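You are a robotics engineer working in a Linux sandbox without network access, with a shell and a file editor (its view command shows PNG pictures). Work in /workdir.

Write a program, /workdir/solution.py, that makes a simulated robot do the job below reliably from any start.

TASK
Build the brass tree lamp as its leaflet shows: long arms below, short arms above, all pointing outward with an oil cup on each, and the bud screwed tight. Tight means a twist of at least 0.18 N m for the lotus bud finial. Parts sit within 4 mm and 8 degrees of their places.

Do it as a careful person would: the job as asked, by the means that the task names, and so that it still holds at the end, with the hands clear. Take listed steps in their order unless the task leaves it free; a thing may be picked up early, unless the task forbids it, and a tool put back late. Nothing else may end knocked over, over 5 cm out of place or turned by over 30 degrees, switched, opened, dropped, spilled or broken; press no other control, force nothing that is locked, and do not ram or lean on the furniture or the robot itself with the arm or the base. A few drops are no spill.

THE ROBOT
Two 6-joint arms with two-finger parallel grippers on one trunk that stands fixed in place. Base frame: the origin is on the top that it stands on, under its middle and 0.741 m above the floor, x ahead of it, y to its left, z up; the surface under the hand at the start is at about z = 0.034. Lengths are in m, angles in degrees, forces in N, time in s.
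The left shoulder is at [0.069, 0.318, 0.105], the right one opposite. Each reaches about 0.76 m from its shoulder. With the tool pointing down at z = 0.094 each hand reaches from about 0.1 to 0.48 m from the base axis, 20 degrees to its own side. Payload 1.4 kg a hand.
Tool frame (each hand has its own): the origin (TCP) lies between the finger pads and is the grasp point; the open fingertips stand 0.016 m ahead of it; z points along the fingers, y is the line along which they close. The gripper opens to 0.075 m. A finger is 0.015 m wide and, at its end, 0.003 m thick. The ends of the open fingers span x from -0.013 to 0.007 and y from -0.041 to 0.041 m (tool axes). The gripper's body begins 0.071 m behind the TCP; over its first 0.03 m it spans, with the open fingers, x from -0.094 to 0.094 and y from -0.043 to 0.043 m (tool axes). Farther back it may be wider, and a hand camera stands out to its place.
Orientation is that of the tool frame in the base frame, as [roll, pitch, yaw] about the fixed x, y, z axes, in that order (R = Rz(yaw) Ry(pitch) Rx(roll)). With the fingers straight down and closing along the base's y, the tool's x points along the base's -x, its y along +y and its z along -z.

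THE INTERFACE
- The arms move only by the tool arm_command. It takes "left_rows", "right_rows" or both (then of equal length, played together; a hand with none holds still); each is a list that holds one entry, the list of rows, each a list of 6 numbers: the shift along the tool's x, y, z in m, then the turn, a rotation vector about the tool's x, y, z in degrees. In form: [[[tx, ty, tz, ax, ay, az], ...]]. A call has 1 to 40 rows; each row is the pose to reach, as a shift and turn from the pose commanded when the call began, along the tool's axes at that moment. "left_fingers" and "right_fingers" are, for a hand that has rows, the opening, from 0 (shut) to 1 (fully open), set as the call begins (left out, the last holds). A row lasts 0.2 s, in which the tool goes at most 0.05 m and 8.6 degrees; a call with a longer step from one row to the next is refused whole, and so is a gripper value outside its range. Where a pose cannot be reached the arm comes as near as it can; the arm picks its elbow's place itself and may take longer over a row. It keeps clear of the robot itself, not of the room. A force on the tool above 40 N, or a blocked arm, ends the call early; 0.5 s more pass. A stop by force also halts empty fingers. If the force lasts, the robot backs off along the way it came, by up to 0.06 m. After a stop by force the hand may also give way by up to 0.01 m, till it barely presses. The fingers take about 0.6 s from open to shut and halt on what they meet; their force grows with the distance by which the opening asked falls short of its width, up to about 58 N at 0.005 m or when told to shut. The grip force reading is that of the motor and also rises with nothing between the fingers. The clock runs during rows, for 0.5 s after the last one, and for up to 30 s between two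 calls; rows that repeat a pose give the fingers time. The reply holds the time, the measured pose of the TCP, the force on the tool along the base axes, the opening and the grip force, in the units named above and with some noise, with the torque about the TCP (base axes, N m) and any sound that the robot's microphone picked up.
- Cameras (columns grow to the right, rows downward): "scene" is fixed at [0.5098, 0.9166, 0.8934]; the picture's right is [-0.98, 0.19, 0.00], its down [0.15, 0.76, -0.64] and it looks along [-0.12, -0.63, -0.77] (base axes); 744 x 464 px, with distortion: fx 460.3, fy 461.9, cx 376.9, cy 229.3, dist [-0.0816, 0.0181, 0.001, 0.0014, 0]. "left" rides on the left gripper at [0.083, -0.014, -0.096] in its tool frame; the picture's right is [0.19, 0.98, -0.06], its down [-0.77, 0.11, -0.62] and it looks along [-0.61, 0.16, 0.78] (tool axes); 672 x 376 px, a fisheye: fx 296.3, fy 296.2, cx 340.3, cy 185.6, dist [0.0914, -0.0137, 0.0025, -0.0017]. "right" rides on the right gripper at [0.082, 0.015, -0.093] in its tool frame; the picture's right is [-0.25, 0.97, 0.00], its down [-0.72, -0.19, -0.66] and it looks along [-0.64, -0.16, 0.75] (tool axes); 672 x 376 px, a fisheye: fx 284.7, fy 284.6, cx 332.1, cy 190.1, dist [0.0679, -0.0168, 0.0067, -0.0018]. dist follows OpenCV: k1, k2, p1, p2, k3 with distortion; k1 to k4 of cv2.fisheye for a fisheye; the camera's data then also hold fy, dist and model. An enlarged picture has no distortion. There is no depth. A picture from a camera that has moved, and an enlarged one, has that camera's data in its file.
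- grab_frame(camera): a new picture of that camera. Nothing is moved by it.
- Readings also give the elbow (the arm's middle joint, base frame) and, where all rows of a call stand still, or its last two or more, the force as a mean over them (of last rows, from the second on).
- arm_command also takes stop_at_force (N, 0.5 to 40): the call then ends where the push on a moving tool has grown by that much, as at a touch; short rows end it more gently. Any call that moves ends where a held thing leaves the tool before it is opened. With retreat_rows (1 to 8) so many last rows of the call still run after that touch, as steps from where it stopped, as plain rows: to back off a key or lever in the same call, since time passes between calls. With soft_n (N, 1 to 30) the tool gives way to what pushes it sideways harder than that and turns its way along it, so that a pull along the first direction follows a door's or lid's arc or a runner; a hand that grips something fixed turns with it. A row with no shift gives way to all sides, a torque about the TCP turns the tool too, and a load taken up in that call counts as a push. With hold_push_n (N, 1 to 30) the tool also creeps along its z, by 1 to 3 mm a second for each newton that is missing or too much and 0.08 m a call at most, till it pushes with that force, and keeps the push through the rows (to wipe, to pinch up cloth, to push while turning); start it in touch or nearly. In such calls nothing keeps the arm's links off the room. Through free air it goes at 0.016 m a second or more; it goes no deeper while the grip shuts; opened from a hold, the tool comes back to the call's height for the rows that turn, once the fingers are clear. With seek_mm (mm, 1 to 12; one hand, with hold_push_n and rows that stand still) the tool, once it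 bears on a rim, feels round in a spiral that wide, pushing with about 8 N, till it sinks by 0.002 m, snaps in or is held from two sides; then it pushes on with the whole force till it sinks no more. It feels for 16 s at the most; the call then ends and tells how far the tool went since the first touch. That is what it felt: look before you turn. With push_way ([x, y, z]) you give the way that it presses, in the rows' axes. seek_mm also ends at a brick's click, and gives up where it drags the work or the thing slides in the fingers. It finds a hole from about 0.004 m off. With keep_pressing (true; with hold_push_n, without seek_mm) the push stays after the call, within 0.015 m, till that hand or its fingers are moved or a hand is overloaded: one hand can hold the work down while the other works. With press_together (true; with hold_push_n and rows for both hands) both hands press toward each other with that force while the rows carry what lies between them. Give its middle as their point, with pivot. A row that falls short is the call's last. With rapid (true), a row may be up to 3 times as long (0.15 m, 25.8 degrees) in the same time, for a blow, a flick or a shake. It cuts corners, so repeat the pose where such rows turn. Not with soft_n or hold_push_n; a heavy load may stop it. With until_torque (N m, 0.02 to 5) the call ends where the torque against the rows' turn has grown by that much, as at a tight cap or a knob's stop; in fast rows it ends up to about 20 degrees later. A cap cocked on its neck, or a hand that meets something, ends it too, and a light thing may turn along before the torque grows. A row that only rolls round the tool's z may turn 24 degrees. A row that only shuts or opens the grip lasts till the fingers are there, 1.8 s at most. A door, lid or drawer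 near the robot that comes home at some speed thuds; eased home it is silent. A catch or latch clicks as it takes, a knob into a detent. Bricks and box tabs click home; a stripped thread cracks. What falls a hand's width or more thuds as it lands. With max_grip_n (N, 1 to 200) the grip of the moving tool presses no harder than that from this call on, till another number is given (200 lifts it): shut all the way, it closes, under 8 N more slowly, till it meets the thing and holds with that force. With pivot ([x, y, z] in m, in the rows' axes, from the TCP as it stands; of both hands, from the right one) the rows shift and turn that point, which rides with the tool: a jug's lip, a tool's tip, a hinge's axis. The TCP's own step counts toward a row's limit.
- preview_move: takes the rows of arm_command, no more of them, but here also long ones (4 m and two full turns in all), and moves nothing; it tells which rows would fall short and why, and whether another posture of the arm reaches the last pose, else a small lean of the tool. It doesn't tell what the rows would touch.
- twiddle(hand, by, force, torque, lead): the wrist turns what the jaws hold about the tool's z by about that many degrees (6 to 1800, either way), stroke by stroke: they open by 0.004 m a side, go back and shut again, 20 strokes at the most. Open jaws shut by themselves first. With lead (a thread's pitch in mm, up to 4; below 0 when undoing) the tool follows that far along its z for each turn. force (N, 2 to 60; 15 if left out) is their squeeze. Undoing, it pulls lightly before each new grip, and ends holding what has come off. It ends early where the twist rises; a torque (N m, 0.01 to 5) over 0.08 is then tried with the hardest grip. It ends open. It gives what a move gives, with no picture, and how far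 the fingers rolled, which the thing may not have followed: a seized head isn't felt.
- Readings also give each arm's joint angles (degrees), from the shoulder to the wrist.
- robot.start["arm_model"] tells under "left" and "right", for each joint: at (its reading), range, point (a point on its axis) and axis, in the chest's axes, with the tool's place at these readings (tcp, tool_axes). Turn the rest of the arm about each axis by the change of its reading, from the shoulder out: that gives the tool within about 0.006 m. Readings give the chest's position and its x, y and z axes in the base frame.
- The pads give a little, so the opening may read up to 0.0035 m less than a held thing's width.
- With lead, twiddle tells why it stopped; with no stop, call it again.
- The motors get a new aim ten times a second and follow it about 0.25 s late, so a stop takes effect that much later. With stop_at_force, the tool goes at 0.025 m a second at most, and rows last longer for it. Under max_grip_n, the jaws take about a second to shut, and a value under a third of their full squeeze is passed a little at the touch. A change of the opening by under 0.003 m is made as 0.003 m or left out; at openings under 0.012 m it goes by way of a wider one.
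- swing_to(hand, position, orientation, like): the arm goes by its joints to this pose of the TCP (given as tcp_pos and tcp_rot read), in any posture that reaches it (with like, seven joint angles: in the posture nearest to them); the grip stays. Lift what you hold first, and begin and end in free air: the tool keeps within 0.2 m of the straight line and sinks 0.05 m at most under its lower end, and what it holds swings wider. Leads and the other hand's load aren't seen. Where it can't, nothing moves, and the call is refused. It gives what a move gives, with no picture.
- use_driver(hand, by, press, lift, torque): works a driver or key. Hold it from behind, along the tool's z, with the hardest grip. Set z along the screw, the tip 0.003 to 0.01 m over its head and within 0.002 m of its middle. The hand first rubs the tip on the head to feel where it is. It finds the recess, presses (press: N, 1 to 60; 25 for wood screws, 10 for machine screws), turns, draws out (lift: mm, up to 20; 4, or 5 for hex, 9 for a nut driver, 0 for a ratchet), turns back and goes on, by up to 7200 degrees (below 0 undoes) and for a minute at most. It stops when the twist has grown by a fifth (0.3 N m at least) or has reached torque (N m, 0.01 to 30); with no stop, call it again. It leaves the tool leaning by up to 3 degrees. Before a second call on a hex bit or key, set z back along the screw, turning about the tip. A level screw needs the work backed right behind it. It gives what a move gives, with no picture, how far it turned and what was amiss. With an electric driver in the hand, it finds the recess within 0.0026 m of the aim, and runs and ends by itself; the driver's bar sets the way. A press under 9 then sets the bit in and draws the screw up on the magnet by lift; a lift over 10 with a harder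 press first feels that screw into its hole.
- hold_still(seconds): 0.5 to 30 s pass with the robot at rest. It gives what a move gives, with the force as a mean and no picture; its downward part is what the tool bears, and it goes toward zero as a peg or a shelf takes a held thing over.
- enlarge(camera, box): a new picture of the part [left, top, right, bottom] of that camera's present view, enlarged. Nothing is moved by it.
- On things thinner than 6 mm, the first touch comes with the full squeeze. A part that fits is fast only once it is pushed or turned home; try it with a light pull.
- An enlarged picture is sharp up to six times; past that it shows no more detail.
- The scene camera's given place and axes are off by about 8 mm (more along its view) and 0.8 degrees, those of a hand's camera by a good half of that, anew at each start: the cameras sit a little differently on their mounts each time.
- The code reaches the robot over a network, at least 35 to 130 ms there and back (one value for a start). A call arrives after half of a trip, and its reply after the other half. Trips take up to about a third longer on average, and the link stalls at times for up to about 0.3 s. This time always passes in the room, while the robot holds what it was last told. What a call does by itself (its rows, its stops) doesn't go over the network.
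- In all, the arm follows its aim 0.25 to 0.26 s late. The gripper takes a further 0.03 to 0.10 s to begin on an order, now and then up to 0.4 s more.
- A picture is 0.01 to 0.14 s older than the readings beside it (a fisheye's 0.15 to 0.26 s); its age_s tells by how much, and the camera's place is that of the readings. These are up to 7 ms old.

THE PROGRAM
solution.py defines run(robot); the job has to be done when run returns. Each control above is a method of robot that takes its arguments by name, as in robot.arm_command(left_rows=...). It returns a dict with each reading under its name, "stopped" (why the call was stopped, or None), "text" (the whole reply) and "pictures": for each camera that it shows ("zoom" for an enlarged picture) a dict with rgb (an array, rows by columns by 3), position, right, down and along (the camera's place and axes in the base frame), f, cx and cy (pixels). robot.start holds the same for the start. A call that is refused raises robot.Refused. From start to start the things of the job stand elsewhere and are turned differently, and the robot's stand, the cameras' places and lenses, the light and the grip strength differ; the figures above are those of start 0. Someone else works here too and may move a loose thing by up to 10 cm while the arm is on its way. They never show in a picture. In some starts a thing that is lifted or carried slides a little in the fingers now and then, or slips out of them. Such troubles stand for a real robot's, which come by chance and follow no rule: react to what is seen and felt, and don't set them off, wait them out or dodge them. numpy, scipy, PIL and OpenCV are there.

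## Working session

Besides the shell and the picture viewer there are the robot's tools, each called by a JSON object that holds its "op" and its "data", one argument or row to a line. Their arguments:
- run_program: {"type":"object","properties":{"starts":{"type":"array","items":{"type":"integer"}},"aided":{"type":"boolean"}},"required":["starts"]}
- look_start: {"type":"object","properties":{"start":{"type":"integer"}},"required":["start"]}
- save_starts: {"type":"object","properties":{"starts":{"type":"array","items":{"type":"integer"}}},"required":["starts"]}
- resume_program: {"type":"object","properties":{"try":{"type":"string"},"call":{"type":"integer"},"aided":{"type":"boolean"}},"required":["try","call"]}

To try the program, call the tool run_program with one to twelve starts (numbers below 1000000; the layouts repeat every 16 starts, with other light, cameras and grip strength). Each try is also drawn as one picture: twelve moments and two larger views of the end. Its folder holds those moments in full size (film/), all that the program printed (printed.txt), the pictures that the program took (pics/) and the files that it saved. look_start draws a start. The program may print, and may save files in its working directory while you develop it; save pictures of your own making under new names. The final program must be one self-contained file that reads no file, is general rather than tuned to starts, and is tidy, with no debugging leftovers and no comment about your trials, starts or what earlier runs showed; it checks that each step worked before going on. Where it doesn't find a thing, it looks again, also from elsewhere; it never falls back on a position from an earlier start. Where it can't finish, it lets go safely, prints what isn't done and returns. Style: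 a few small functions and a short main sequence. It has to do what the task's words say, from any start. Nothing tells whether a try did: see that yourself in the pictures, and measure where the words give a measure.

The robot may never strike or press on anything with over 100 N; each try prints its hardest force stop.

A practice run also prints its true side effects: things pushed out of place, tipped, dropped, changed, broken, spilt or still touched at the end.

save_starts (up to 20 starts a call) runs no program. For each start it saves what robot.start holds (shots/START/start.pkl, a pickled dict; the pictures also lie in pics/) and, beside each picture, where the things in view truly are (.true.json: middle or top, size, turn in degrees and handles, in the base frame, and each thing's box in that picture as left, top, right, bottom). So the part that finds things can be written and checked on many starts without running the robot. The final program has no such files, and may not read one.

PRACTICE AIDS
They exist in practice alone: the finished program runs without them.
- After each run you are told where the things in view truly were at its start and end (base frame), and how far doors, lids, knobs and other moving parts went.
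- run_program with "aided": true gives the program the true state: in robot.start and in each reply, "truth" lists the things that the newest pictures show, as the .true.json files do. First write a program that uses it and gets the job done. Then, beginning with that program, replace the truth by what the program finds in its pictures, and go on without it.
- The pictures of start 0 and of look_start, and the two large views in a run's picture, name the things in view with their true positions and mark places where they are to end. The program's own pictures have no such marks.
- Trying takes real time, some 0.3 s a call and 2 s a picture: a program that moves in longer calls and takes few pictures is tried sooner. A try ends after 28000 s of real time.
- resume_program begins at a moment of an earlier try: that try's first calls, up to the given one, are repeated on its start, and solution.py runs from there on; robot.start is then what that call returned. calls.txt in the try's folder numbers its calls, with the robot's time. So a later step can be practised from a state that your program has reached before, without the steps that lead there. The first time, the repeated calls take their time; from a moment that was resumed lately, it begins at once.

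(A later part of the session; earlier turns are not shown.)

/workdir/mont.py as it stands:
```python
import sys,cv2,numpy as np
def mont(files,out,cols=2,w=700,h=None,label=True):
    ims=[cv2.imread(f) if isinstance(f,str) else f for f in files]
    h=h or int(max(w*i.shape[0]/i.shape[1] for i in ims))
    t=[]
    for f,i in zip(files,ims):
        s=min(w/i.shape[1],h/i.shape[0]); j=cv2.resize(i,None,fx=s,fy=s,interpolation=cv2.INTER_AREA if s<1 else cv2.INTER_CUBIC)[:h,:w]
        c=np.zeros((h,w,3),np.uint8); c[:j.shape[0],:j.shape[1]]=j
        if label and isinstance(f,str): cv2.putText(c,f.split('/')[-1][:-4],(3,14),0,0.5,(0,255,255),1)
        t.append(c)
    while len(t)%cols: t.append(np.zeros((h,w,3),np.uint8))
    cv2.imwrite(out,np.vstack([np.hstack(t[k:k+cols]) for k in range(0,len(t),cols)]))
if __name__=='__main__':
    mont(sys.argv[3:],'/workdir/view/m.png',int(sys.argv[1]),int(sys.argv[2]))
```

View /workdir/view/a.png

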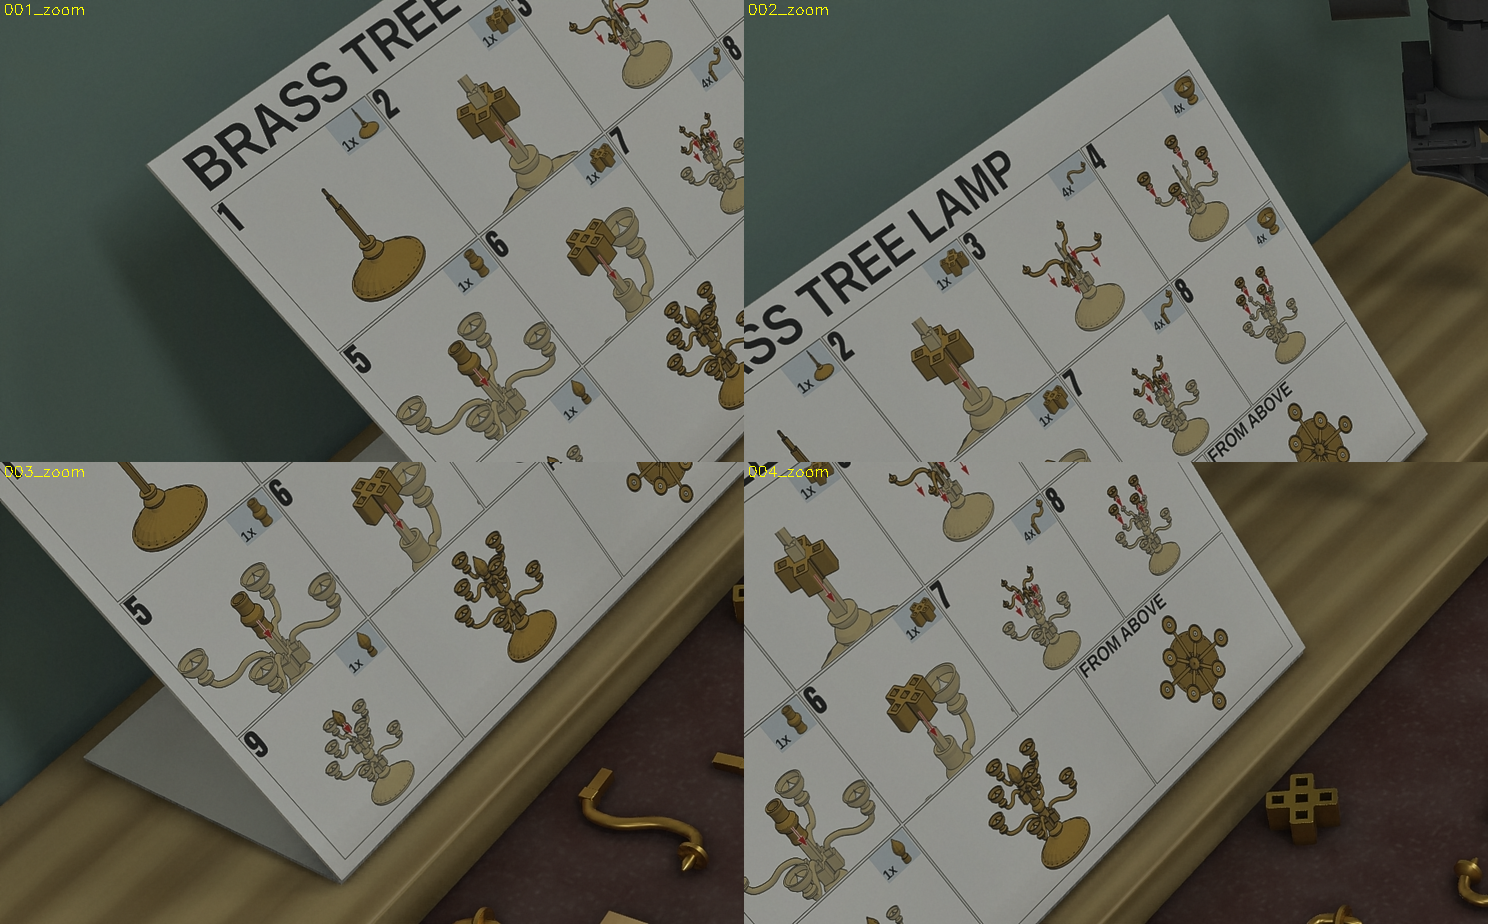

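View /workdir/view/m.png

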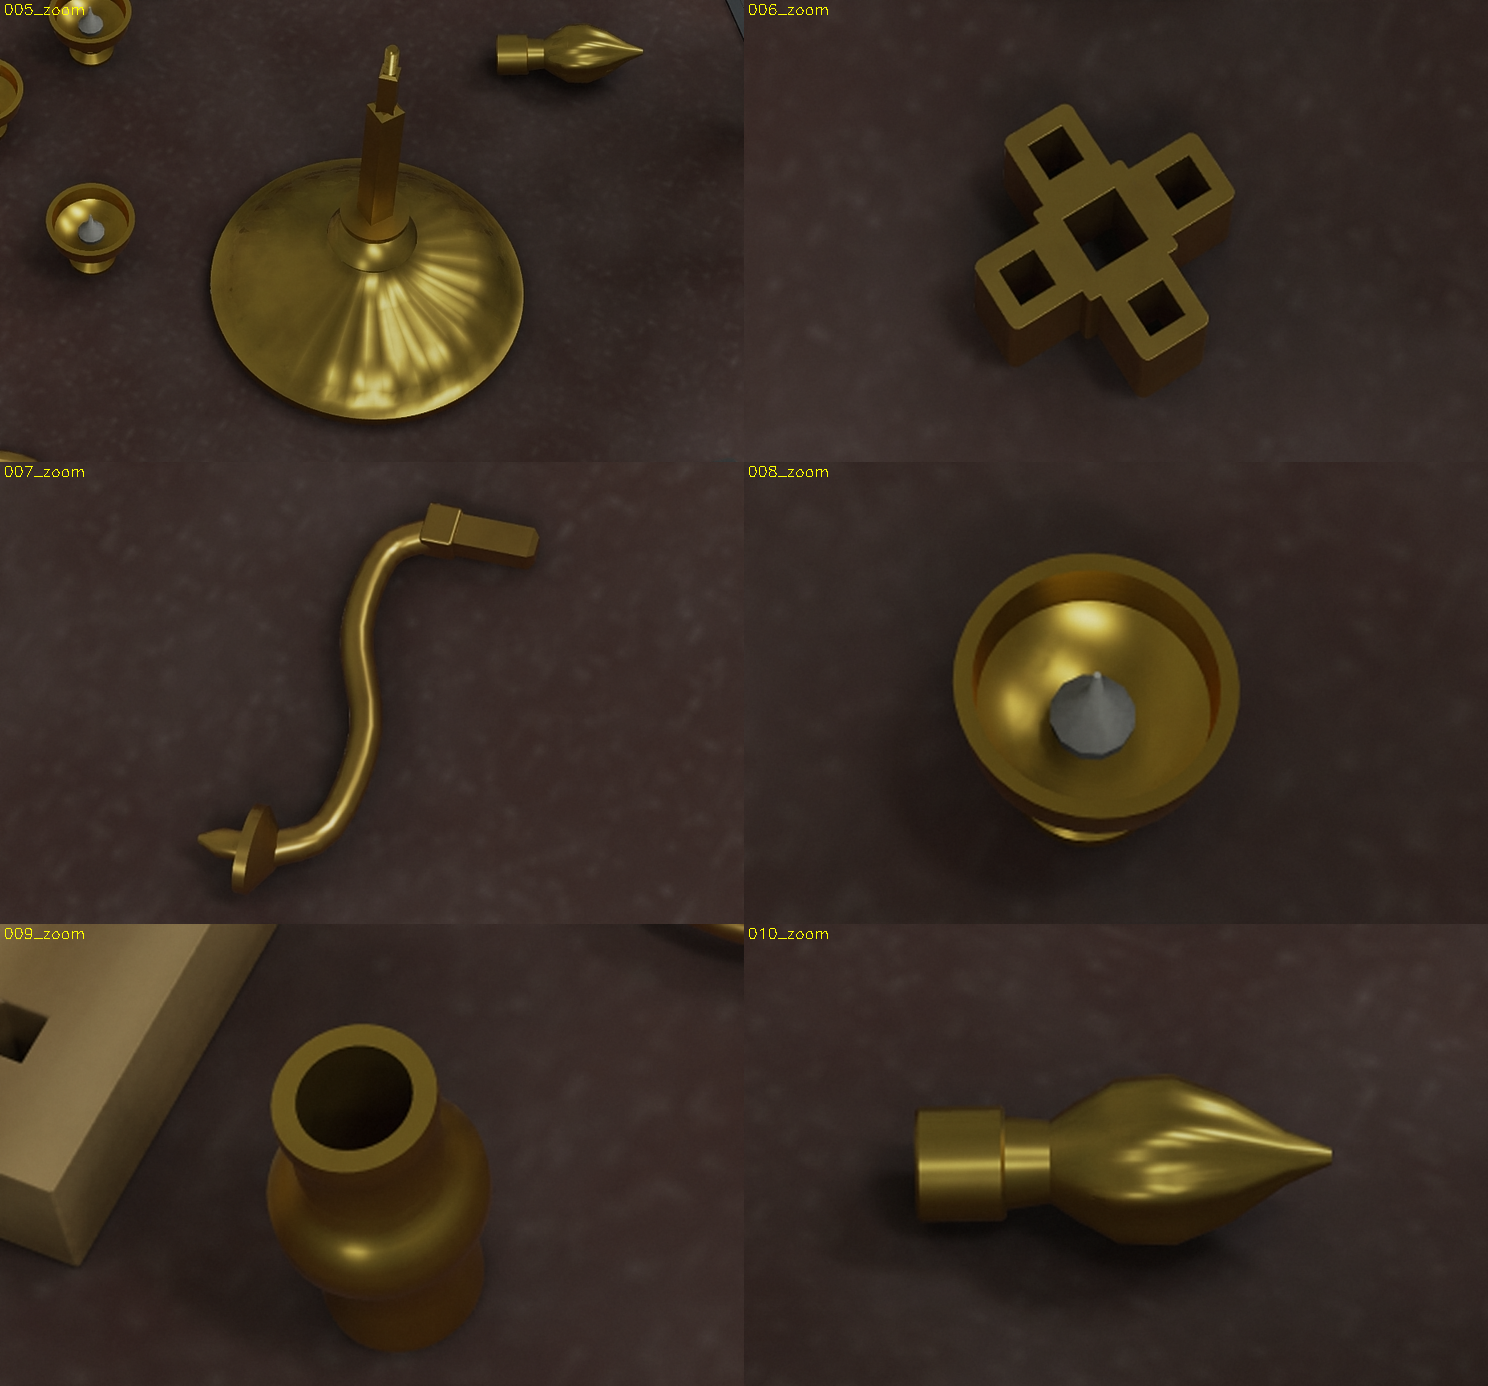

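```bash
cd /workdir; python3 - <<'E'
import pickle,json,numpy as np
from scipy.spatial.transform import Rotation as Rot
np.set_printoptions(precision=4,suppress=True,linewidth=200)
def zero(m,q0):
    P=np.array(m['point']);A=np.array(m['axis']);at=np.array(m['at']);t=np.array(m['tcp']);R=np.array(m['tool_axes']).T
    for i in range(7):
        if i==2: continue
        r=Rot.from_rotvec(A[i]/np.linalg.norm(A[i])*np.radians(q0[i]-at[i])).as_matrix()
        P[i+1:]=(P[i+1:]-P[i])@r.T+P[i];A[i+1:]=A[i+1:]@r.T;t=r@(t-P[i])+P[i];R=r@R
    return P,A,t,R
for h in ['left','right']:
    Z=[zero(pickle.load(open(f'shots/{i}/start.pkl','rb'))['arm_model'][h],[0,0,0,90,0,90,0]) for i in range(16)]
    for k in range(4):
        print(np.mean([z[k] for z in Z],0), np.std([z[k] for z in Z],0).max())
for i in range(16):
    d=pickle.load(open(f'shots/{i}/start.pkl','rb'))
    T={}
    for c in ['scene','left','right']:
        for t in json.load(open(f'/workdir/shots/{i}/pics/000_{c}.true.json'))['things']:
            T[t['name']]=t['size']
    print(i,[ (np.array(T[k])*1000).astype(int).tolist() for k in sorted(T)], d['pictures']['scene']['position'], d['pictures']['scene']['f'])
for i in range(16):
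    d=pickle.load(open(f'shots/{i}/start.pkl','rb'))
    s=''
    for h in ['left','right']:
        R=Rot.from_euler('xyz',d[h+'_tcp_rot'],degrees=True).as_matrix();p=d['pictures'][h]
        s+=f"{R.T@(p['position']-d[h+'_tcp_pos'])} {(R.T@p['along']).round(2)} {p['f']} {np.round(d[h+'_tcp_pos'],2)} | "
    print(i,s)
E
```

```text
[[ 0.06    0.3    -0.0409]
 [ 0.08    0.3     0.    ]
 [ 0.08    0.3     0.    ]
 [ 0.08    0.3     0.264 ]
 [ 0.325   0.3     0.324 ]
 [ 0.399   0.3     0.3635]
 [ 0.4343  0.3     0.324 ]] 6.33506497762588e-05
[[ 0.  0. -1.]
 [ 0.  1.  0.]
 [ 0.  0.  0.]
 [ 0.  1. -0.]
 [ 0.  1. -0.]
 [ 0. -0.  1.]
 [-1.  0.  0.]] 9.624497661219795e-05
[0.5653 0.3    0.28  ] 7.734738553652618e-05
[[ 0. -0.  1.]
 [-0.  1. -0.]
 [-1. -0. -0.]] 0.00010967924704387908
[[ 0.06   -0.3    -0.0409]
 [ 0.08   -0.3     0.    ]
 [ 0.08   -0.3     0.    ]
 [ 0.08   -0.3     0.264 ]
 [ 0.325  -0.3     0.324 ]
 [ 0.399  -0.3     0.3635]
 [ 0.4343 -0.3     0.324 ]] 6.108219509864664e-05
[[ 0.  0.  1.]
 [-0.  1.  0.]
 [ 0.  0.  0.]
 [-0.  1.  0.]
 [-0.  1.  0.]
 [-0. -0. -1.]
 [ 1.  0. -0.]] 7.988384058106314e-05
[ 0.5653 -0.3     0.28  ] 5.126727535979658e-05
[[ 0. -0.  1.]
 [-0.  1.  0.]
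 [-1. -0. -0.]] 8.163535345806962e-05
0 [[141, 141, 172], [51, 51, 21], [97, 20, 57], [39, 37, 30], [65, 20, 57], [47, 47, 21]] [0.5098 0.9166 0.8934] 460.3
1 [[156, 156, 192], [57, 57, 23], [108, 22, 64], [43, 41, 33], [73, 22, 64], [52, 52, 23]] [0.9946 1.5832 1.0214] 608.8
2 [[147, 147, 181], [53, 53, 22], [102, 21, 60], [41, 39, 31], [69, 21, 60], [49, 49, 22]] [0.2913 1.7668 1.0164] 585.1
3 [[142, 142, 174], [51, 51, 21], [98, 20, 58], [39, 37, 30], [66, 20, 58], [47, 47, 21]] [-0.167  -0.0413  0.9719] 444.5
4 [[162, 162, 198], [59, 59, 24], [112, 23, 66], [44, 42, 34], [75, 23, 66], [54, 54, 24]] [-0.1246  0.5046  0.9564] 467.3
5 [[139, 139, 171], [50, 50, 20], [96, 19, 57], [38, 36, 30], [65, 19, 57], [46, 46, 20]] [-0.2338 -0.2491  0.7844] 481.8
6 [[151, 151, 186], [55, 55, 22], [105, 21, 62], [42, 40, 32], [70, 21, 62], [50, 50, 22]] [0.8726 1.2965 0.9258] 608.8
7 [[144, 144, 177], [52, 52, 21], [100, 20, 59], [40, 38, 31], [67, 20, 59], [48, 48, 21]] [-0.1648 -0.2255  0.8924] 444.9
8 [[151, 151, 186], [55, 55, 22], [105, 21, 62], [42, 40, 32], [70, 21, 62], [50, 50, 22]] [0.6999 0.9921 0.675 ] 522.5
9 [[141, 141, 173], [51, 51, 21], [98, 20, 57], [39, 37, 30], [66, 20, 57], [47, 47, 21]] [0.7739 1.2694 0.8171] 602.8
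10 [[152, 152, 186], [55, 55, 22], [105, 21, 62], [42, 40, 32], [71, 21, 62], [51, 51, 22]] [-0.2627  0.2216  0.8442] 514.1
11 [[151, 151, 186], [55, 55, 22], [105, 21, 62], [42, 40, 32], [70, 21, 62], [50, 50, 22]] [0.4786 1.0852 1.1088] 596.8
12 [[145, 145, 178], [53, 53, 21], [100, 20, 59], [40, 38, 31], [67, 20, 59], [48, 48, 21]] [-0.0053  0.3419  0.8823] 436.7
13 [[151, 151, 186], [55, 55, 22], [105, 21, 62], [42, 40, 32], [70, 21, 62], [50, 50, 22]] [-0.1938 -0.2338  0.7544] 510.8
14 [[156, 156, 192], [57, 57, 23], [108, 22, 64], [43, 41, 33], [73, 22, 64], [52, 52, 23]] [-0.0014 -0.3198  0.9821] 418.6
15 [[159, 159, 195], [58, 58, 23], [110, 22, 65], [44, 41, 34], [74, 22, 65], [53, 53, 23]] [-0.1082 -0.1452  0.8502] 473.2
0 [ 0.0834 -0.0134 -0.0951] [-0.61  0.16  0.78] 296.3 [0.19 0.63 0.1 ] | [ 0.0827  0.015  -0.092 ] [-0.64 -0.16  0.75] 284.7 [ 0.4  -0.3   0.13] | 
1 [ 0.0781 -0.0099 -0.0927] [-0.59  0.12  0.79] 299.3 [0.4  0.3  0.14] | [ 0.0768  0.0178 -0.0928] [-0.6  -0.19  0.77] 287.2 [ 0.4  -0.3   0.14] | 
2 [ 0.0754 -0.0156 -0.0918] [-0.69  0.16  0.7 ] 273.0 [0.4  0.3  0.13] | [ 0.0828  0.0156 -0.0902] [-0.63 -0.1   0.77] 277.6 [ 0.4  -0.3   0.13] | 
3 [ 0.0822 -0.017  -0.0938] [-0.65  0.19  0.73] 293.9 [0.16 0.54 0.13] | [ 0.0787  0.0183 -0.0947] [-0.61 -0.12  0.78] 299.4 [ 0.4  -0.3   0.13] | 
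4 [ 0.0847 -0.013  -0.0924] [-0.61  0.07  0.79] 315.6 [0.4  0.3  0.12] | [ 0.0793  0.0126 -0.0955] [-0.63 -0.17  0.76] 286.5 [ 0.4  -0.3   0.13] | 
5 [ 0.0844 -0.0147 -0.0946] [-0.68  0.12  0.72] 297.8 [0.4  0.3  0.13] | [ 0.0815  0.0211 -0.0914] [-0.66 -0.09  0.74] 298.6 [ 0.4  -0.3   0.13] | 
6 [ 0.0814 -0.017  -0.092 ] [-0.57  0.14  0.81] 276.6 [0.16 0.54 0.13] | [ 0.0815  0.0111 -0.0953] [-0.71 -0.09  0.7 ] 296.4 [ 0.4  -0.3   0.13] | 
7 [ 0.0876 -0.0124 -0.0946] [-0.58  0.14  0.8 ] 282.5 [0.4  0.3  0.13] | [ 0.0874  0.0138 -0.0934] [-0.57 -0.17  0.8 ] 286.5 [ 0.4  -0.3   0.13] | 
8 [ 0.0844 -0.0176 -0.0952] [-0.64  0.12  0.76] 295.7 [0.4  0.3  0.13] | [ 0.0812  0.0196 -0.095 ] [-0.71 -0.1   0.7 ] 281.7 [ 0.4  -0.3   0.13] | 
9 [ 0.0762 -0.0115 -0.0902] [-0.67  0.18  0.72] 290.4 [0.4  0.3  0.12] | [ 0.0858  0.0218 -0.095 ] [-0.61 -0.1   0.79] 314.6 [ 0.39 -0.22  0.13] | 
10 [ 0.077  -0.0185 -0.0914] [-0.65  0.11  0.75] 304.5 [0.4  0.3  0.13] | [ 0.0815  0.0181 -0.0924] [-0.65 -0.19  0.74] 285.6 [ 0.4  -0.3   0.13] | 
11 [ 0.0833 -0.0192 -0.0923] [-0.66  0.07  0.75] 285.9 [0.4  0.3  0.12] | [ 0.0814  0.0142 -0.0918] [-0.65 -0.15  0.75] 292.8 [ 0.39 -0.22  0.13] | 
12 [ 0.0854 -0.0108 -0.0927] [-0.62  0.2   0.76] 301.1 [0.4  0.3  0.14] | [ 0.0829  0.0168 -0.094 ] [-0.64 -0.12  0.76] 269.4 [ 0.4  -0.3   0.13] | 
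13 [ 0.0793 -0.0159 -0.0911] [-0.59  0.07  0.8 ] 275.0 [0.4  0.3  0.13] | [ 0.0834  0.0116 -0.0953] [-0.66 -0.13  0.74] 316.5 [ 0.4  -0.3   0.13] | 
14 [ 0.0849 -0.0156 -0.0925] [-0.65  0.19  0.74] 319.8 [0.38 0.41 0.13] | [ 0.0783  0.0161 -0.092 ] [-0.58 -0.14  0.8 ] 302.4 [ 0.4  -0.3   0.13] | 
15 [ 0.0774 -0.0145 -0.0915] [-0.63  0.09  0.77] 298.0 [0.4  0.3  0.13] | [ 0.083   0.0186 -0.0901] [-0.62 -0.19  0.76] 285.4 [ 0.4  -0.3   0.13] | 
```

```bash
mkdir -p /workdir/dev; cd /workdir; cat > dev/kin.py <<'E'
import numpy as np
from scipy.spatial.transform import Rotation as Rot
SIDE={'left':1,'right':-1}
LIM=np.array([[-148,173],[-88,118],[2,175],[-88,88],[2,178],[-118,118]],float)
def rot(axis,deg):
    a=np.asarray(axis,float); return Rot.from_rotvec(a/np.linalg.norm(a)*np.radians(deg)).as_matrix()
def pose(p=(0,0,0),R=np.eye(3)):
    T=np.eye(4);T[:3,:3]=R;T[:3,3]=p;return T
def inv(T):
    return np.linalg.inv(T)
def read(r,h):
    return pose(r[h+'_tcp_pos'],Rot.from_euler('xyz',r[h+'_tcp_rot'],degrees=True).as_matrix())
def joints(r,h):
    return np.delete(np.array(r[h+'_joint angles']),2)
def fk(h,q,all=False):
    s=SIDE[h];X,Y,Z=np.eye(3)
    F=[pose([0.06,0.3*s,0.105],rot(Z,-s*q[0]))]
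    F.append(F[-1]@pose([0.02,0,0],rot(Y,q[1])))
    F.append(F[-1]@pose([0,0,0.264],rot(Y,q[2]-90)))
    F.append(F[-1]@pose([0.245,0,0.06],rot(Y,q[3])))
    F.append(F[-1]@pose([0.074,0,0],rot(Z,s*(q[4]-90))))
    F.append(F[-1]@pose([0,0,0],rot(X,-s*q[5])))
    F.append(F[-1]@pose([0.1663,0,-0.044],rot(Y,90)))
    return F if all else F[-1]
def ik(h,T):
    s=SIDE[h];R=T[...,:3,:3]
    W=T[...,:3,3]-R@np.array([0.044,0,0.1663])-[0.06,0.3*s,0.105]
    a=np.arctan2(W[...,1],W[...,0]);c,n=np.cos(a),np.sin(a)
    def plane(v): return v[...,0]*c+v[...,1]*n, v[...,1]*c-v[...,0]*n, v[...,2]
    zr,zt,zz=plane(R[...,:,2]);pitch=np.arctan2(-zz,zr)
    r=np.hypot(W[...,0],W[...,1])-0.02-0.074*np.cos(pitch);z=W[...,2]+0.074*np.sin(pitch)
    l1,l2=0.264,np.hypot(0.245,0.06)
    cb=(r*r+z*z-l1*l1-l2*l2)/(2*l1*l2);b=np.arccos(np.clip(cb,-1,1))
    q2=np.arctan2(r,z)-np.arctan2(l2*np.sin(b),l1+l2*np.cos(b));q3=b+np.arctan2(0.06,0.245)
    up=lambda v:(lambda p:p[0]*np.sin(pitch)+p[2]*np.cos(pitch))(plane(v))
    roll=np.arctan2(up(R[...,:,1]),-up(R[...,:,0]))
    q=np.degrees(np.stack([-s*a,q2,q3,pitch+np.pi/2-q2-q3,np.pi/2+s*np.arcsin(np.clip(zt,-1,1)),-s*roll],-1))
    m=np.minimum(q-LIM[:,0],LIM[:,1]-q).min(-1)
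    return q,np.where(cb>1,-100*(cb-1)-1e-3,np.minimum(m,np.degrees(b)))
def tool(p,z,x):
    z=np.array(z,float);z/=np.linalg.norm(z);x=np.array(x,float);x-=z*(x@z);x/=np.linalg.norm(x)
    return pose(p,np.c_[x,np.cross(z,x),z])
def diff(A,B):
    "B relative to A in base axes: mm, deg"
    return np.r_[(B[:3,3]-A[:3,3])*1000,np.degrees(Rot.from_matrix(B[:3,:3]@A[:3,:3].T).as_rotvec())]
def row(A,B):
    D=inv(A)@B;return np.r_[D[:3,3],np.degrees(Rot.from_matrix(D[:3,:3]).as_rotvec())]
if __name__=='__main__':
    import pickle
    d=pickle.load(open('/workdir/shots/0/start.pkl','rb'))
    for h in SIDE:
        print(diff(fk(h,joints(d,h)),read(d,h)),ik(h,read(d,h)))
        for _ in range(3):
            q=np.random.uniform([-90,0,30,-80,10,-110],[90,60,120,80,170,110]);print(np.abs(ik(h,fk(h,q))[0]-q).max())
E
python3 dev/kin.py
cat > dev/bot0.py <<'E'
import numpy as np,time,pickle
from kin import *
np.set_printoptions(precision=2,suppress=True,linewidth=200)
class Bot:
    def __init__(s,robot):
        s.robot=robot;s.r=robot.start;s.cmd={h:read(s.r,h) for h in SIDE};s.log=[]
    def after(s,h,r,tag):
        s.r=r
        extra={k:v for k,v in r.items() if k not in s.robot.start and k!='truth'}
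        print(tag,h,'t',r['time_s'],'err',diff(s.cmd[h],read(r,h)),'dq',joints(r,h)-ik(h,s.cmd[h])[0],'F',r[h+'_ft_force'],'op',r[h+'_opening'],r[h+'_grip_force'],r['stopped'],extra)
        s.log.append((tag,h,s.cmd[h].copy(),{k:v for k,v in r.items() if k!='pictures'}))
    def swing(s,h,T):
        q,m=ik(h,T)
        try: r=s.robot.swing_to(hand=h,position=T[:3,3].tolist(),orientation=Rot.from_matrix(T[:3,:3]).as_euler('xyz',degrees=True).tolist(),like=np.insert(q,2,0).tolist())
        except s.robot.Refused as e:
            print('refused',e,q,m);return False
        s.cmd[h]=T;s.after(h,r,'swing');return True
    def line(s,h,T,step=0.03,fingers=None,hold=0,**k):
        d=row(s.cmd[h],T);n=max(1,int(np.ceil(max(np.linalg.norm(d[:3])/step,np.linalg.norm(d[3:])/8))))
        a={h+'_rows':[[(d*min(i,n)/n).tolist() for i in range(1,n+1+hold)]]}
        if fingers is not None: a[h+'_fingers']=fingers
        r=s.robot.arm_command(**a,**k);s.cmd[h]=T;s.after(h,r,'line');return r
    def shift(s,h,d,**k):
        return s.line(h,pose(d)@s.cmd[h],**k)
    def pic(s,cam,box=None,tag=''):
        r=s.robot.enlarge(camera=cam,box=box) if box else s.robot.grab_frame(camera=cam)
        p=list(r['pictures'].values())[0];s.log.append(('pic',cam,p,{k:v for k,v in s.r.items() if k!='pictures'},r.get('truth'),tag,box));return p
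    def save(s):
        pickle.dump(s.log,open('log.pkl','wb'))
E
cat > solution.py <<'E'
import sys; sys.path.insert(0,'/workdir/dev')
from bot0 import *
def run(robot):
    b=Bot(robot);t0=time.time()
    b.swing('left',tool([0.42,0.35,0.35],[1,0,-1],[0,0,-1]))
    h='left'
    for d in [[0,0,0],[0,0,0]]+[[0.001,0,0]]*5+[[-0.001,0,0]]*8+[[0,0.001,0]]*5+[[0,-0.001,0]]*8+[[0,0,0.001]]*6+[[0,0,-0.001]]*8:
        print(d,end=' ');b.shift(h,d)
    for d in [[0.02,0,0],[0,0,0],[-0.02,0,0],[0,0,0],[0,0.02,0],[0,0,0],[0,-0.02,0],[0,0,0.02],[0,0,0],[0,0,-0.02],[0,0,0]]:
        print(d,end=' ');b.shift(h,d)
    b.after(h,robot.hold_still(seconds=5),'hold')
    print(time.time()-t0)
    b.swing('right',tool([0.42,-0.1,0.36],[0.3,1,-0.7],[0,0,-1]))
    for z,x,op in [([1,0,-1],[0,0,-1],1),([1,0,-1],[0,-1,0],1),([1,0,-1],[0,-1,0],0.4),([1,0,-1],[0,-1,0],0),([1,0,-1],[0,1,0],0),([1,0,-1],[0,0,-1],0)]:
        b.line('left',tool([0.45,0.3,0.3],z,x),fingers=op,hold=3)
        b.pic('right',[236,90,436,290]);b.pic('left');b.pic('scene')
    b.save()
E
```

```text
[ 0.17779706  0.14322501  0.14961407  0.00586753 -0.07635649 -0.00050681] (array([-62.11514417,  21.20665885,  84.94299201,  73.90928675,
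        90.53528072, -61.91574153]), array(14.09071325))
6.128431095930864e-14
5.684341886080802e-14
4.707345624410664e-14
[ 2.48608277e-02 -3.47578037e-01  1.86907738e-01 -6.94463912e-04
 -2.09559654e-03 -6.09227788e-06] (array([ 0.2481157 , 24.80876757, 72.84429787, 82.24511368, 89.70061311,
        0.34811992]), array(5.75488632))
5.684341886080802e-14
2.842170943040401e-14
2.842170943040401e-14
```

{"op": "run_program", "data": {
  "starts": [10],
  "aided": true
}}

```text
start 10: the program ran to its end; ended at 72 s after 80 calls; force stops 0; side effects: none; picture: runs/004_start10/film.png
truly, at the start (base frame, m): lamp foot middle [0.411, -0.083, 0.085], turned 39.0 degrees; large cross middle [0.532, -0.149, 0.003], turned -84.0 degrees; long lamp arm middle [0.188, 0.267, -0.001], turned -48.0 degrees; oil cup middle [-0.002, -0.111, 0.008], turned 41.0 degrees; long lamp arm middle [0.365, 0.234, -0.001], turned -63.0 degrees; oil cup middle [0.243, -0.018, 0.008], turned -128.0 degrees; long lamp arm middle [0.163, -0.177, -0.001], turned -173.0 degrees; oil cup middle [0.097, 0.025, 0.008], turned -125.0 degrees; long lamp arm middle [0.48, 0.084, -0.001], turned -20.0 degrees; oil cup middle [0.171, 0.03, 0.008], turned 140.0 degrees; small cross middle [0.285, -0.322, 0.003], turned -118.0 degrees; short lamp arm middle [0.227, -0.262, -0.001], turned 62.0 degrees; oil cup middle [0.353, -0.286, 0.008], turned -109.0 degrees; short lamp arm middle [0.682, -0.249, -0.001], turned 169.0 degrees; oil cup middle [0.593, -0.511, 0.008], turned 94.0 degrees; short lamp arm middle [0.435, -0.331, -0.001], turned 48.0 degrees
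truly, at the end (base frame, m): lamp foot middle [0.411, -0.083, 0.085], turned 39.0 degrees; large cross middle [0.532, -0.149, 0.003], turned -84.0 degrees; long lamp arm middle [0.188, 0.267, -0.001], turned -48.0 degrees; oil cup middle [-0.002, -0.111, 0.008], turned 41.0 degrees; long lamp arm middle [0.365, 0.234, -0.001], turned -63.0 degrees; oil cup middle [0.243, -0.018, 0.008], turned -128.0 degrees; long lamp arm middle [0.163, -0.177, -0.001], turned -173.0 degrees; oil cup middle [0.097, 0.025, 0.008], turned -125.0 degrees; long lamp arm middle [0.48, 0.084, -0.001], turned -20.0 degrees; oil cup middle [0.171, 0.03, 0.008], turned 140.0 degrees; small cross middle [0.285, -0.322, 0.003], turned -118.0 degrees; short lamp arm middle [0.227, -0.262, -0.001], turned 62.0 degrees; oil cup middle [0.353, -0.286, 0.008], turned -109.0 degrees; short lamp arm middle [0.682, -0.249, -0.001], turned 169.0 degrees; oil cup middle [0.593, -0.511, 0.008], turned 94.0 degrees; short lamp arm middle [0.435, -0.331, -0.001], turned 48.0 degrees
  0.   -0.14  0.2  -0.14] dq [-0.14  0.24 -0.45  0.49 -0.35 -0.2 ] F [0.8, 0.3, 1.2] op 0.075 0.0 None {"left joints allow a turn about the tool's z of": [110.0, -130.0]}
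[0, 0, 0] line left t 45.4 err [-0.3   0.   -0.8  -0.21  0.3  -0.21] dq [-0.14  0.24 -0.35  0.39 -0.35 -0.2 ] F [0.6, 0.1, 1.7] op 0.075 0.1 None {'left_mean force': [0.63, -0.18, 1.35], 'right_mean force': [-0.51, -0.08, -0.21], "left joints allow a turn about the tool's z of": [110.0, -130.0]}
hold left t 51.0 err [-0.3   0.   -0.8  -0.21  0.3  -0.21] dq [-0.14  0.24 -0.35  0.39 -0.35 -0.2 ] F [0.7, 0.3, 1.5] op 0.075 0.0 None {'left_mean force': [0.89, 0.39, 1.34], 'right_mean force': [-0.06, 0.02, -0.08]}
22.477313995361328
refused it found no way there; nothing moved [ 15.56  31.77  13.76  95.95  45.38 -41.42] -2.873723179151948
line left t 52.9 err [-0.9  -0.5  -0.9  -0.14  0.3  -0.34] dq [-0.1   0.1  -0.06  0.26 -0.4  -0.2 ] F [2.1, 0.1, 0.4] op 0.075 0.0 None {'left_mean force': [1.11, -0.09, 0.96], 'right_mean force': [-0.07, 0.22, -0.09], "left joints allow a turn about the tool's z of": [120.0, -120.0]}
line left t 57.0 err [-1.   0.2 -2.1  0.2  0.4  0. ] dq [-0.02 -0.04  0.28  0.19  0.17 -0.18] F [1.8, -0.3, 0.6] op 0.075 0.1 None {'left_mean force': [0.96, -0.22, 0.83], 'right_mean force': [-0.03, -0.03, 0.05], "left joints allow a turn about the tool's z of": [210.0, -30.0]}
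line left t 59.2 err [-0.9  0.5 -2.   0.1  0.4  0. ] dq [-0.02 -0.04  0.28  0.19  0.07 -0.18] F [1.3, 0.1, 0.6] op 0.0304 0.1 None {'left_mean force': [0.21, 0.06, 0.15], 'right_mean force': [-0.19, 0.13, 0.0], "left joints allow a turn about the tool's z of": [210.0, -30.0]}
line left t 61.2 err [-0.9  0.5 -2.   0.1  0.4  0. ] dq [-0.02 -0.04  0.28  0.19  0.07 -0.18] F [0.0, -0.1, 0.8] op 0.0 38.5 None {'left_mean force': [0.44, -0.17, 0.04], 'right_mean force': [-0.19, -0.03, -0.07], "left joints allow a turn about the tool's z of": [210.0, -30.0]}
line left t 67.5 err [-0.4 -0.6 -0.9 -0.3  0.4  0.2] dq [ 0.12  0.26 -0.32  0.39 -0.07  0.38] F [0.8, 0.0, 0.0] op 0.0 38.6 None {'left_mean force': [0.26, 0.47, 0.27], 'right_mean force': [0.13, -0.23, 0.2], "left joints allow a turn about the tool's z of": [30.0, -210.0]}
line left t 71.5 err [ 1.1   0.3   1.    0.42 -0.4  -0.17] dq [ 0.1  -0.1   0.04 -0.34  0.3  -0.3 ] F [-1.3, 0.4, -0.6] op 0.0 38.4 None {'left_mean force': [-0.87, -0.15, -1.27], 'right_mean force': [-0.07, -0.26, 0.04], "left joints allow a turn about the tool's z of": [120.0, -120.0]}
```

```bash
cd /workdir; cut -c1-150 runs/004_start10/printed.txt | sed 's/ op .*//; s/line left//' | head -57; python3 mont.py 2 700 $(ls runs/004_start10/pics/*left.png | sed -n '2,5p') $(ls runs/004_start10/pics/*scene.png | sed -n '2,3p')
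```

```text
swing left t 1.1 err [ 0.9   0.8  -0.6   0.21  0.1   0.51] dq [ 0.06  0.22 -0.1  -0.09  0.51  0.27] F [-1.5, 0.0, -1.5]
[0, 0, 0]  t 1.9 err [0.6  0.6  0.3  0.21 0.   0.51] dq [ 0.16  0.12 -0.2   0.01  0.61  0.27] F [-1.7, -0.1, -1.5]
[0, 0, 0]  t 2.8 err [0.6  0.6  0.3  0.21 0.   0.51] dq [ 0.16  0.12 -0.2   0.01  0.61  0.27] F [-1.1, -0.7, -2.0]
[0.001, 0, 0]  t 3.6 err [ 0.6   0.9   0.7   0.21 -0.1   0.41] dq [ 0.02  0.17 -0.4   0.07  0.48  0.24] F [0.6, -0.4, 0.8]
[0.001, 0, 0]  t 4.4 err [ 0.7   0.3   1.2   0.21 -0.1   0.31] dq [ 0.19  0.32 -0.6   0.22  0.45  0.21] F [-1.6, -0.4, -2.2]
[0.001, 0, 0]  t 5.3 err [ 0.1   0.7   0.9   0.21 -0.1   0.31] dq [ 0.05  0.16 -0.39  0.17  0.43  0.19] F [-0.1, 1.3, -0.6]
[0.001, 0, 0]  t 6.1 err [0.1  0.8  0.3  0.21 0.   0.31] dq [ 0.11  0.11 -0.18  0.11  0.4   0.16] F [-2.1, -0.1, -1.4]
[0.001, 0, 0]  t 6.9 err [ 0.5   0.8   1.3   0.21 -0.2   0.31] dq [ 0.08  0.15 -0.46  0.06  0.38  0.13] F [-0.7, -0.3, -2.4]
[-0.001, 0, 0]  t 7.8 err [1.   0.3  0.5  0.21 0.   0.31] dq [ 0.21  0.31 -0.58  0.11  0.4   0.16] F [1.1, 0.9, 1.9]
[-0.001, 0, 0]  t 8.6 err [ 0.4   0.7  -0.8   0.14  0.3   0.34] dq [ 0.05  0.26 -0.19  0.17  0.43  0.19] F [-0.4, 0.6, -1.4]
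[-0.001, 0, 0]  t 9.4 err [ 1.1   0.5  -0.4   0.14  0.2   0.34] dq [ 0.09  0.42 -0.5   0.22  0.45  0.21] F [0.7, -0.2, 0.8]
[-0.001, 0, 0]  t 10.3 err [ 0.    1.1  -0.9   0.14  0.3   0.44] dq [ 0.02  0.17 -0.2   0.27  0.48  0.14] F [1.1, 0.1, 2.0]
[-0.001, 0, 0]  t 11.1 err [ 1.    0.7  -0.9   0.14  0.3   0.34] dq [ 0.16  0.52 -0.6   0.31  0.51  0.27] F [0.4, -0.1, 0.2]
[-0.001, 0, 0]  t 12.0 err [ 1.1   0.6  -0.4   0.14  0.3   0.34] dq [ 0.2   0.57 -0.7   0.36  0.53  0.29] F [0.2, -0.2, 1.0]
[-0.001, 0, 0]  t 12.8 err [1.3  0.8  0.2  0.14 0.2  0.44] dq [ 0.13  0.61 -0.89  0.4   0.56  0.22] F [0.5, -0.2, 1.6]
[-0.001, 0, 0]  t 13.6 err [0.8  0.3  0.   0.14 0.3  0.44] dq [ 0.17  0.56 -0.78  0.44  0.58  0.25] F [1.4, -0.3, 1.2]
[0, 0.001, 0]  t 14.5 err [-0.4  -0.1  -1.2   0.07  0.5   0.37] dq [ 0.28  0.2  -0.21  0.41  0.53  0.29] F [1.0, 0.6, 0.0]
[0, 0.001, 0]  t 15.3 err [-0.5  -0.1  -1.3   0.07  0.5   0.37] dq [ 0.18  0.25 -0.14  0.37  0.57  0.34] F [1.0, 1.5, 1.4]
[0, 0.001, 0]  t 16.1 err [-0.6   0.   -1.3   0.07  0.5   0.37] dq [ 0.18  0.19 -0.16  0.33  0.51  0.29] F [0.5, -0.5, -0.5]
[0, 0.001, 0]  t 17.0 err [-0.7   0.2  -1.2   0.07  0.4   0.37] dq [ 0.19  0.13 -0.09  0.3   0.56  0.33] F [0.3, 0.7, -0.3]
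[0, 0.001, 0]  t 17.8 err [-0.8   0.2  -1.2   0.07  0.4   0.37] dq [ 0.09  0.07 -0.01  0.26  0.5   0.28] F [-0.3, -0.5, -0.6]
[0, -0.001, 0]  t 18.6 err [-0.9   0.5  -1.    0.07  0.4   0.27] dq [ 0.09  0.13 -0.09  0.3   0.36  0.13] F [1.0, 0.4, -0.2]
[0, -0.001, 0]  t 19.4 err [-0.5   0.4  -1.1   0.07  0.4   0.17] dq [ 0.08  0.19 -0.16  0.33  0.31 -0.01] F [0.4, 0.8, 0.5]
[0, -0.001, 0]  t 20.3 err [-0.4  0.3 -1.4 -0.   0.3 -0. ] dq [-0.02  0.05  0.06  0.17 -0.03 -0.16] F [1.4, 0.7, 1.6]
[0, -0.001, 0]  t 21.1 err [-0.1   0.8  -0.3   0.07  0.2  -0.03] dq [-0.12  0.2  -0.21  0.21 -0.07 -0.21] F [-1.0, 1.4, -0.1]
[0, -0.001, 0]  t 22.0 err [-0.3  0.1 -0.4  0.   0.2 -0.2] dq [-0.13  0.06 -0.18  0.24 -0.22 -0.15] F [0.3, 0.9, 1.7]
[0, -0.001, 0]  t 22.8 err [-0.7  -0.5  -1.2  -0.14  0.3  -0.24] dq [-0.03  0.01  0.25  0.17 -0.26 -0.2 ] F [0.4, 0.9, 1.9]
[0, -0.001, 0]  t 23.6 err [-0.1  -0.4   0.6  -0.07  0.   -0.27] dq [-0.04  0.06 -0.32  0.21 -0.3  -0.15] F [-1.5, -0.2, -2.0]
[0, -0.001, 0]  t 24.4 err [-0.5   0.   -0.7  -0.14  0.2  -0.34] dq [-0.14  0.02  0.12  0.14 -0.45 -0.3 ] F [0.1, -0.4, -1.1]
[0, 0, 0.001]  t 25.3 err [-0.5  -0.1  -1.7  -0.14  0.2  -0.34] dq [-0.14 -0.25  0.77 -0.24 -0.45 -0.3 ] F [-1.1, 1.0, -0.1]
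[0, 0, 0.001]  t 26.1 err [ 0.5  -0.6   0.5  -0.07 -0.4  -0.27] dq [-0.04 -0.33  0.43 -0.53 -0.25 -0.2 ] F [-0.9, 0.0, -1.6]
[0, 0, 0.001]  t 27.0 err [ 0.1 -0.4  0.9 -0.  -0.4 -0.2] dq [-0.04 -0.41  0.61 -0.62 -0.35 -0.2 ] F [-0.3, -1.2, -1.8]
[0, 0, 0.001]  t 27.8 err [ 1.2 -0.4  0.6 -0.  -0.4 -0.2] dq [-0.04 -0.2   0.3  -0.52 -0.25 -0.1 ] F [-1.5, 0.3, -0.1]
[0, 0, 0.001]  t 28.6 err [ 1.2  -0.2   0.9  -0.07 -0.4  -0.27] dq [-0.04 -0.09  0.3  -0.53 -0.25 -0.1 ] F [-0.8, -0.5, -2.0]
[0, 0, 0.001]  t 29.5 err [ 1.3  -0.1   0.7  -0.07 -0.4  -0.27] dq [-0.04 -0.1   0.22 -0.45 -0.25 -0.1 ] F [-1.0, -0.1, -1.3]
[0, 0, -0.001]  t 30.3 err [ 0.7  -0.1  -0.4  -0.14  0.   -0.24] dq [-0.14  0.11 -0.   -0.13 -0.25 -0.1 ] F [1.5, -0.2, 0.4]
[0, 0, -0.001]  t 31.1 err [-0.4  -0.3  -1.9  -0.14  0.4  -0.14] dq [-0.04 -0.1   0.4   0.08 -0.25 -0.1 ] F [0.1, -0.6, -0.8]
[0, 0, -0.001]  t 32.0 err [-0.4   0.1  -1.7  -0.21  0.3  -0.21] dq [-0.14 -0.01  0.31  0.08 -0.35 -0.1 ] F [1.6, 1.1, 2.0]
[0, 0, -0.001]  t 32.9 err [-0.4   0.   -1.1  -0.21  0.4  -0.21] dq [-0.14  0.27 -0.27  0.47 -0.25 -0.1 ] F [0.3, 0.2, 1.4]
[0, 0, -0.001]  t 33.7 err [-0.1  -0.4  -1.3  -0.14  0.3  -0.24] dq [-0.04  0.15  0.07  0.16 -0.25 -0.1 ] F [2.0, 0.3, 2.3]
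[0, 0, -0.001]  t 34.5 err [-0.6  -0.5  -0.4  -0.14  0.4  -0.24] dq [-0.04  0.32 -0.48  0.54 -0.25 -0.1 ] F [1.4, 0.2, 0.9]
[0, 0, -0.001]  t 35.4 err [-1.   -0.2  -0.6  -0.21  0.4  -0.21] dq [-0.14  0.18 -0.22  0.52 -0.25 -0.1 ] F [0.8, 0.1, 1.6]
[0, 0, -0.001]  t 36.2 err [-0.6  -0.4  -1.   -0.21  0.4  -0.21] dq [-0.04  0.24 -0.25  0.49 -0.25 -0.1 ] F [0.6, 0.7, 1.4]
[0.02, 0, 0]  t 37.0 err [ 0.2 -0.2  1.7 -0.  -0.4 -0.2] dq [-0.01 -0.1  -0.16 -0.12 -0.22 -0.17] F [-0.8, 0.4, -1.9]
[0, 0, 0]  t 37.9 err [ 0.3 -0.2  1.8 -0.  -0.4 -0.2] dq [-0.01 -0.1  -0.16 -0.12 -0.22 -0.17] F [-0.3, -0.5, -1.9]
[-0.02, 0, 0]  t 38.7 err [-0.3  -0.5  -1.5  -0.14  0.4   0.16] dq [ 0.06  0.14 -0.05  0.29  0.15  0.3 ] F [1.3, -0.9, 1.5]
[0, 0, 0]  t 39.5 err [-0.5  -0.4  -1.5  -0.14  0.4   0.26] dq [0.06 0.14 0.05 0.29 0.15 0.3 ] F [1.1, 0.5, 2.1]
[0, 0.02, 0]  t 40.4 err [ 0.  -0.4  0.9  0.  -0.3  0.3] dq [ 0.21 -0.19  0.12 -0.28  0.29  0.43] F [0.2, 0.8, -0.9]
[0, 0, 0]  t 41.2 err [ 0.1  0.   0.6  0.  -0.2  0.4] dq [ 0.11 -0.19  0.12 -0.28  0.29  0.33] F [0.4, 0.2, -2.1]
[0, -0.02, 0]  t 42.0 err [-0.4  -0.1  -0.7  -0.14  0.2  -0.24] dq [-0.14  0.04 -0.05  0.19 -0.35 -0.2 ] F [1.9, 0.7, 1.0]
[0, 0, 0.02]  t 42.9 err [ 0.9  -0.4   0.9  -0.07 -0.4  -0.27] dq [-0.04 -0.09  0.07 -0.4  -0.35 -0.1 ] F [-0.4, -0.4, -0.5]
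[0, 0, 0]  t 43.7 err [ 1.   -0.4   1.2  -0.07 -0.5  -0.27] dq [-0.04 -0.09  0.07 -0.4  -0.35 -0.2 ] F [-0.7, 0.4, -1.7]
[0, 0, -0.02]  t 44.5 err [-0.4   0.2   0.   -0.14  0.2  -0.14] dq [-0.14  0.24 -0.45  0.49 -0.35 -0.2 ] F [0.8, 0.3, 1.2]
[0, 0, 0]  t 45.4 err [-0.3   0.   -0.8  -0.21  0.3  -0.21] dq [-0.14  0.24 -0.35  0.39 -0.35 -0.2 ] F [0.6, 0.1, 1.7]
hold left t 51.0 err [-0.3   0.   -0.8  -0.21  0.3  -0.21] dq [-0.14  0.24 -0.35  0.39 -0.35 -0.2 ] F [0.7, 0.3, 1.5]
22.477313995361328
refused it found no way there; nothing moved [ 15.56  31.77  13.76  95.95  45.38 -41.42] -2.873723179151948
```

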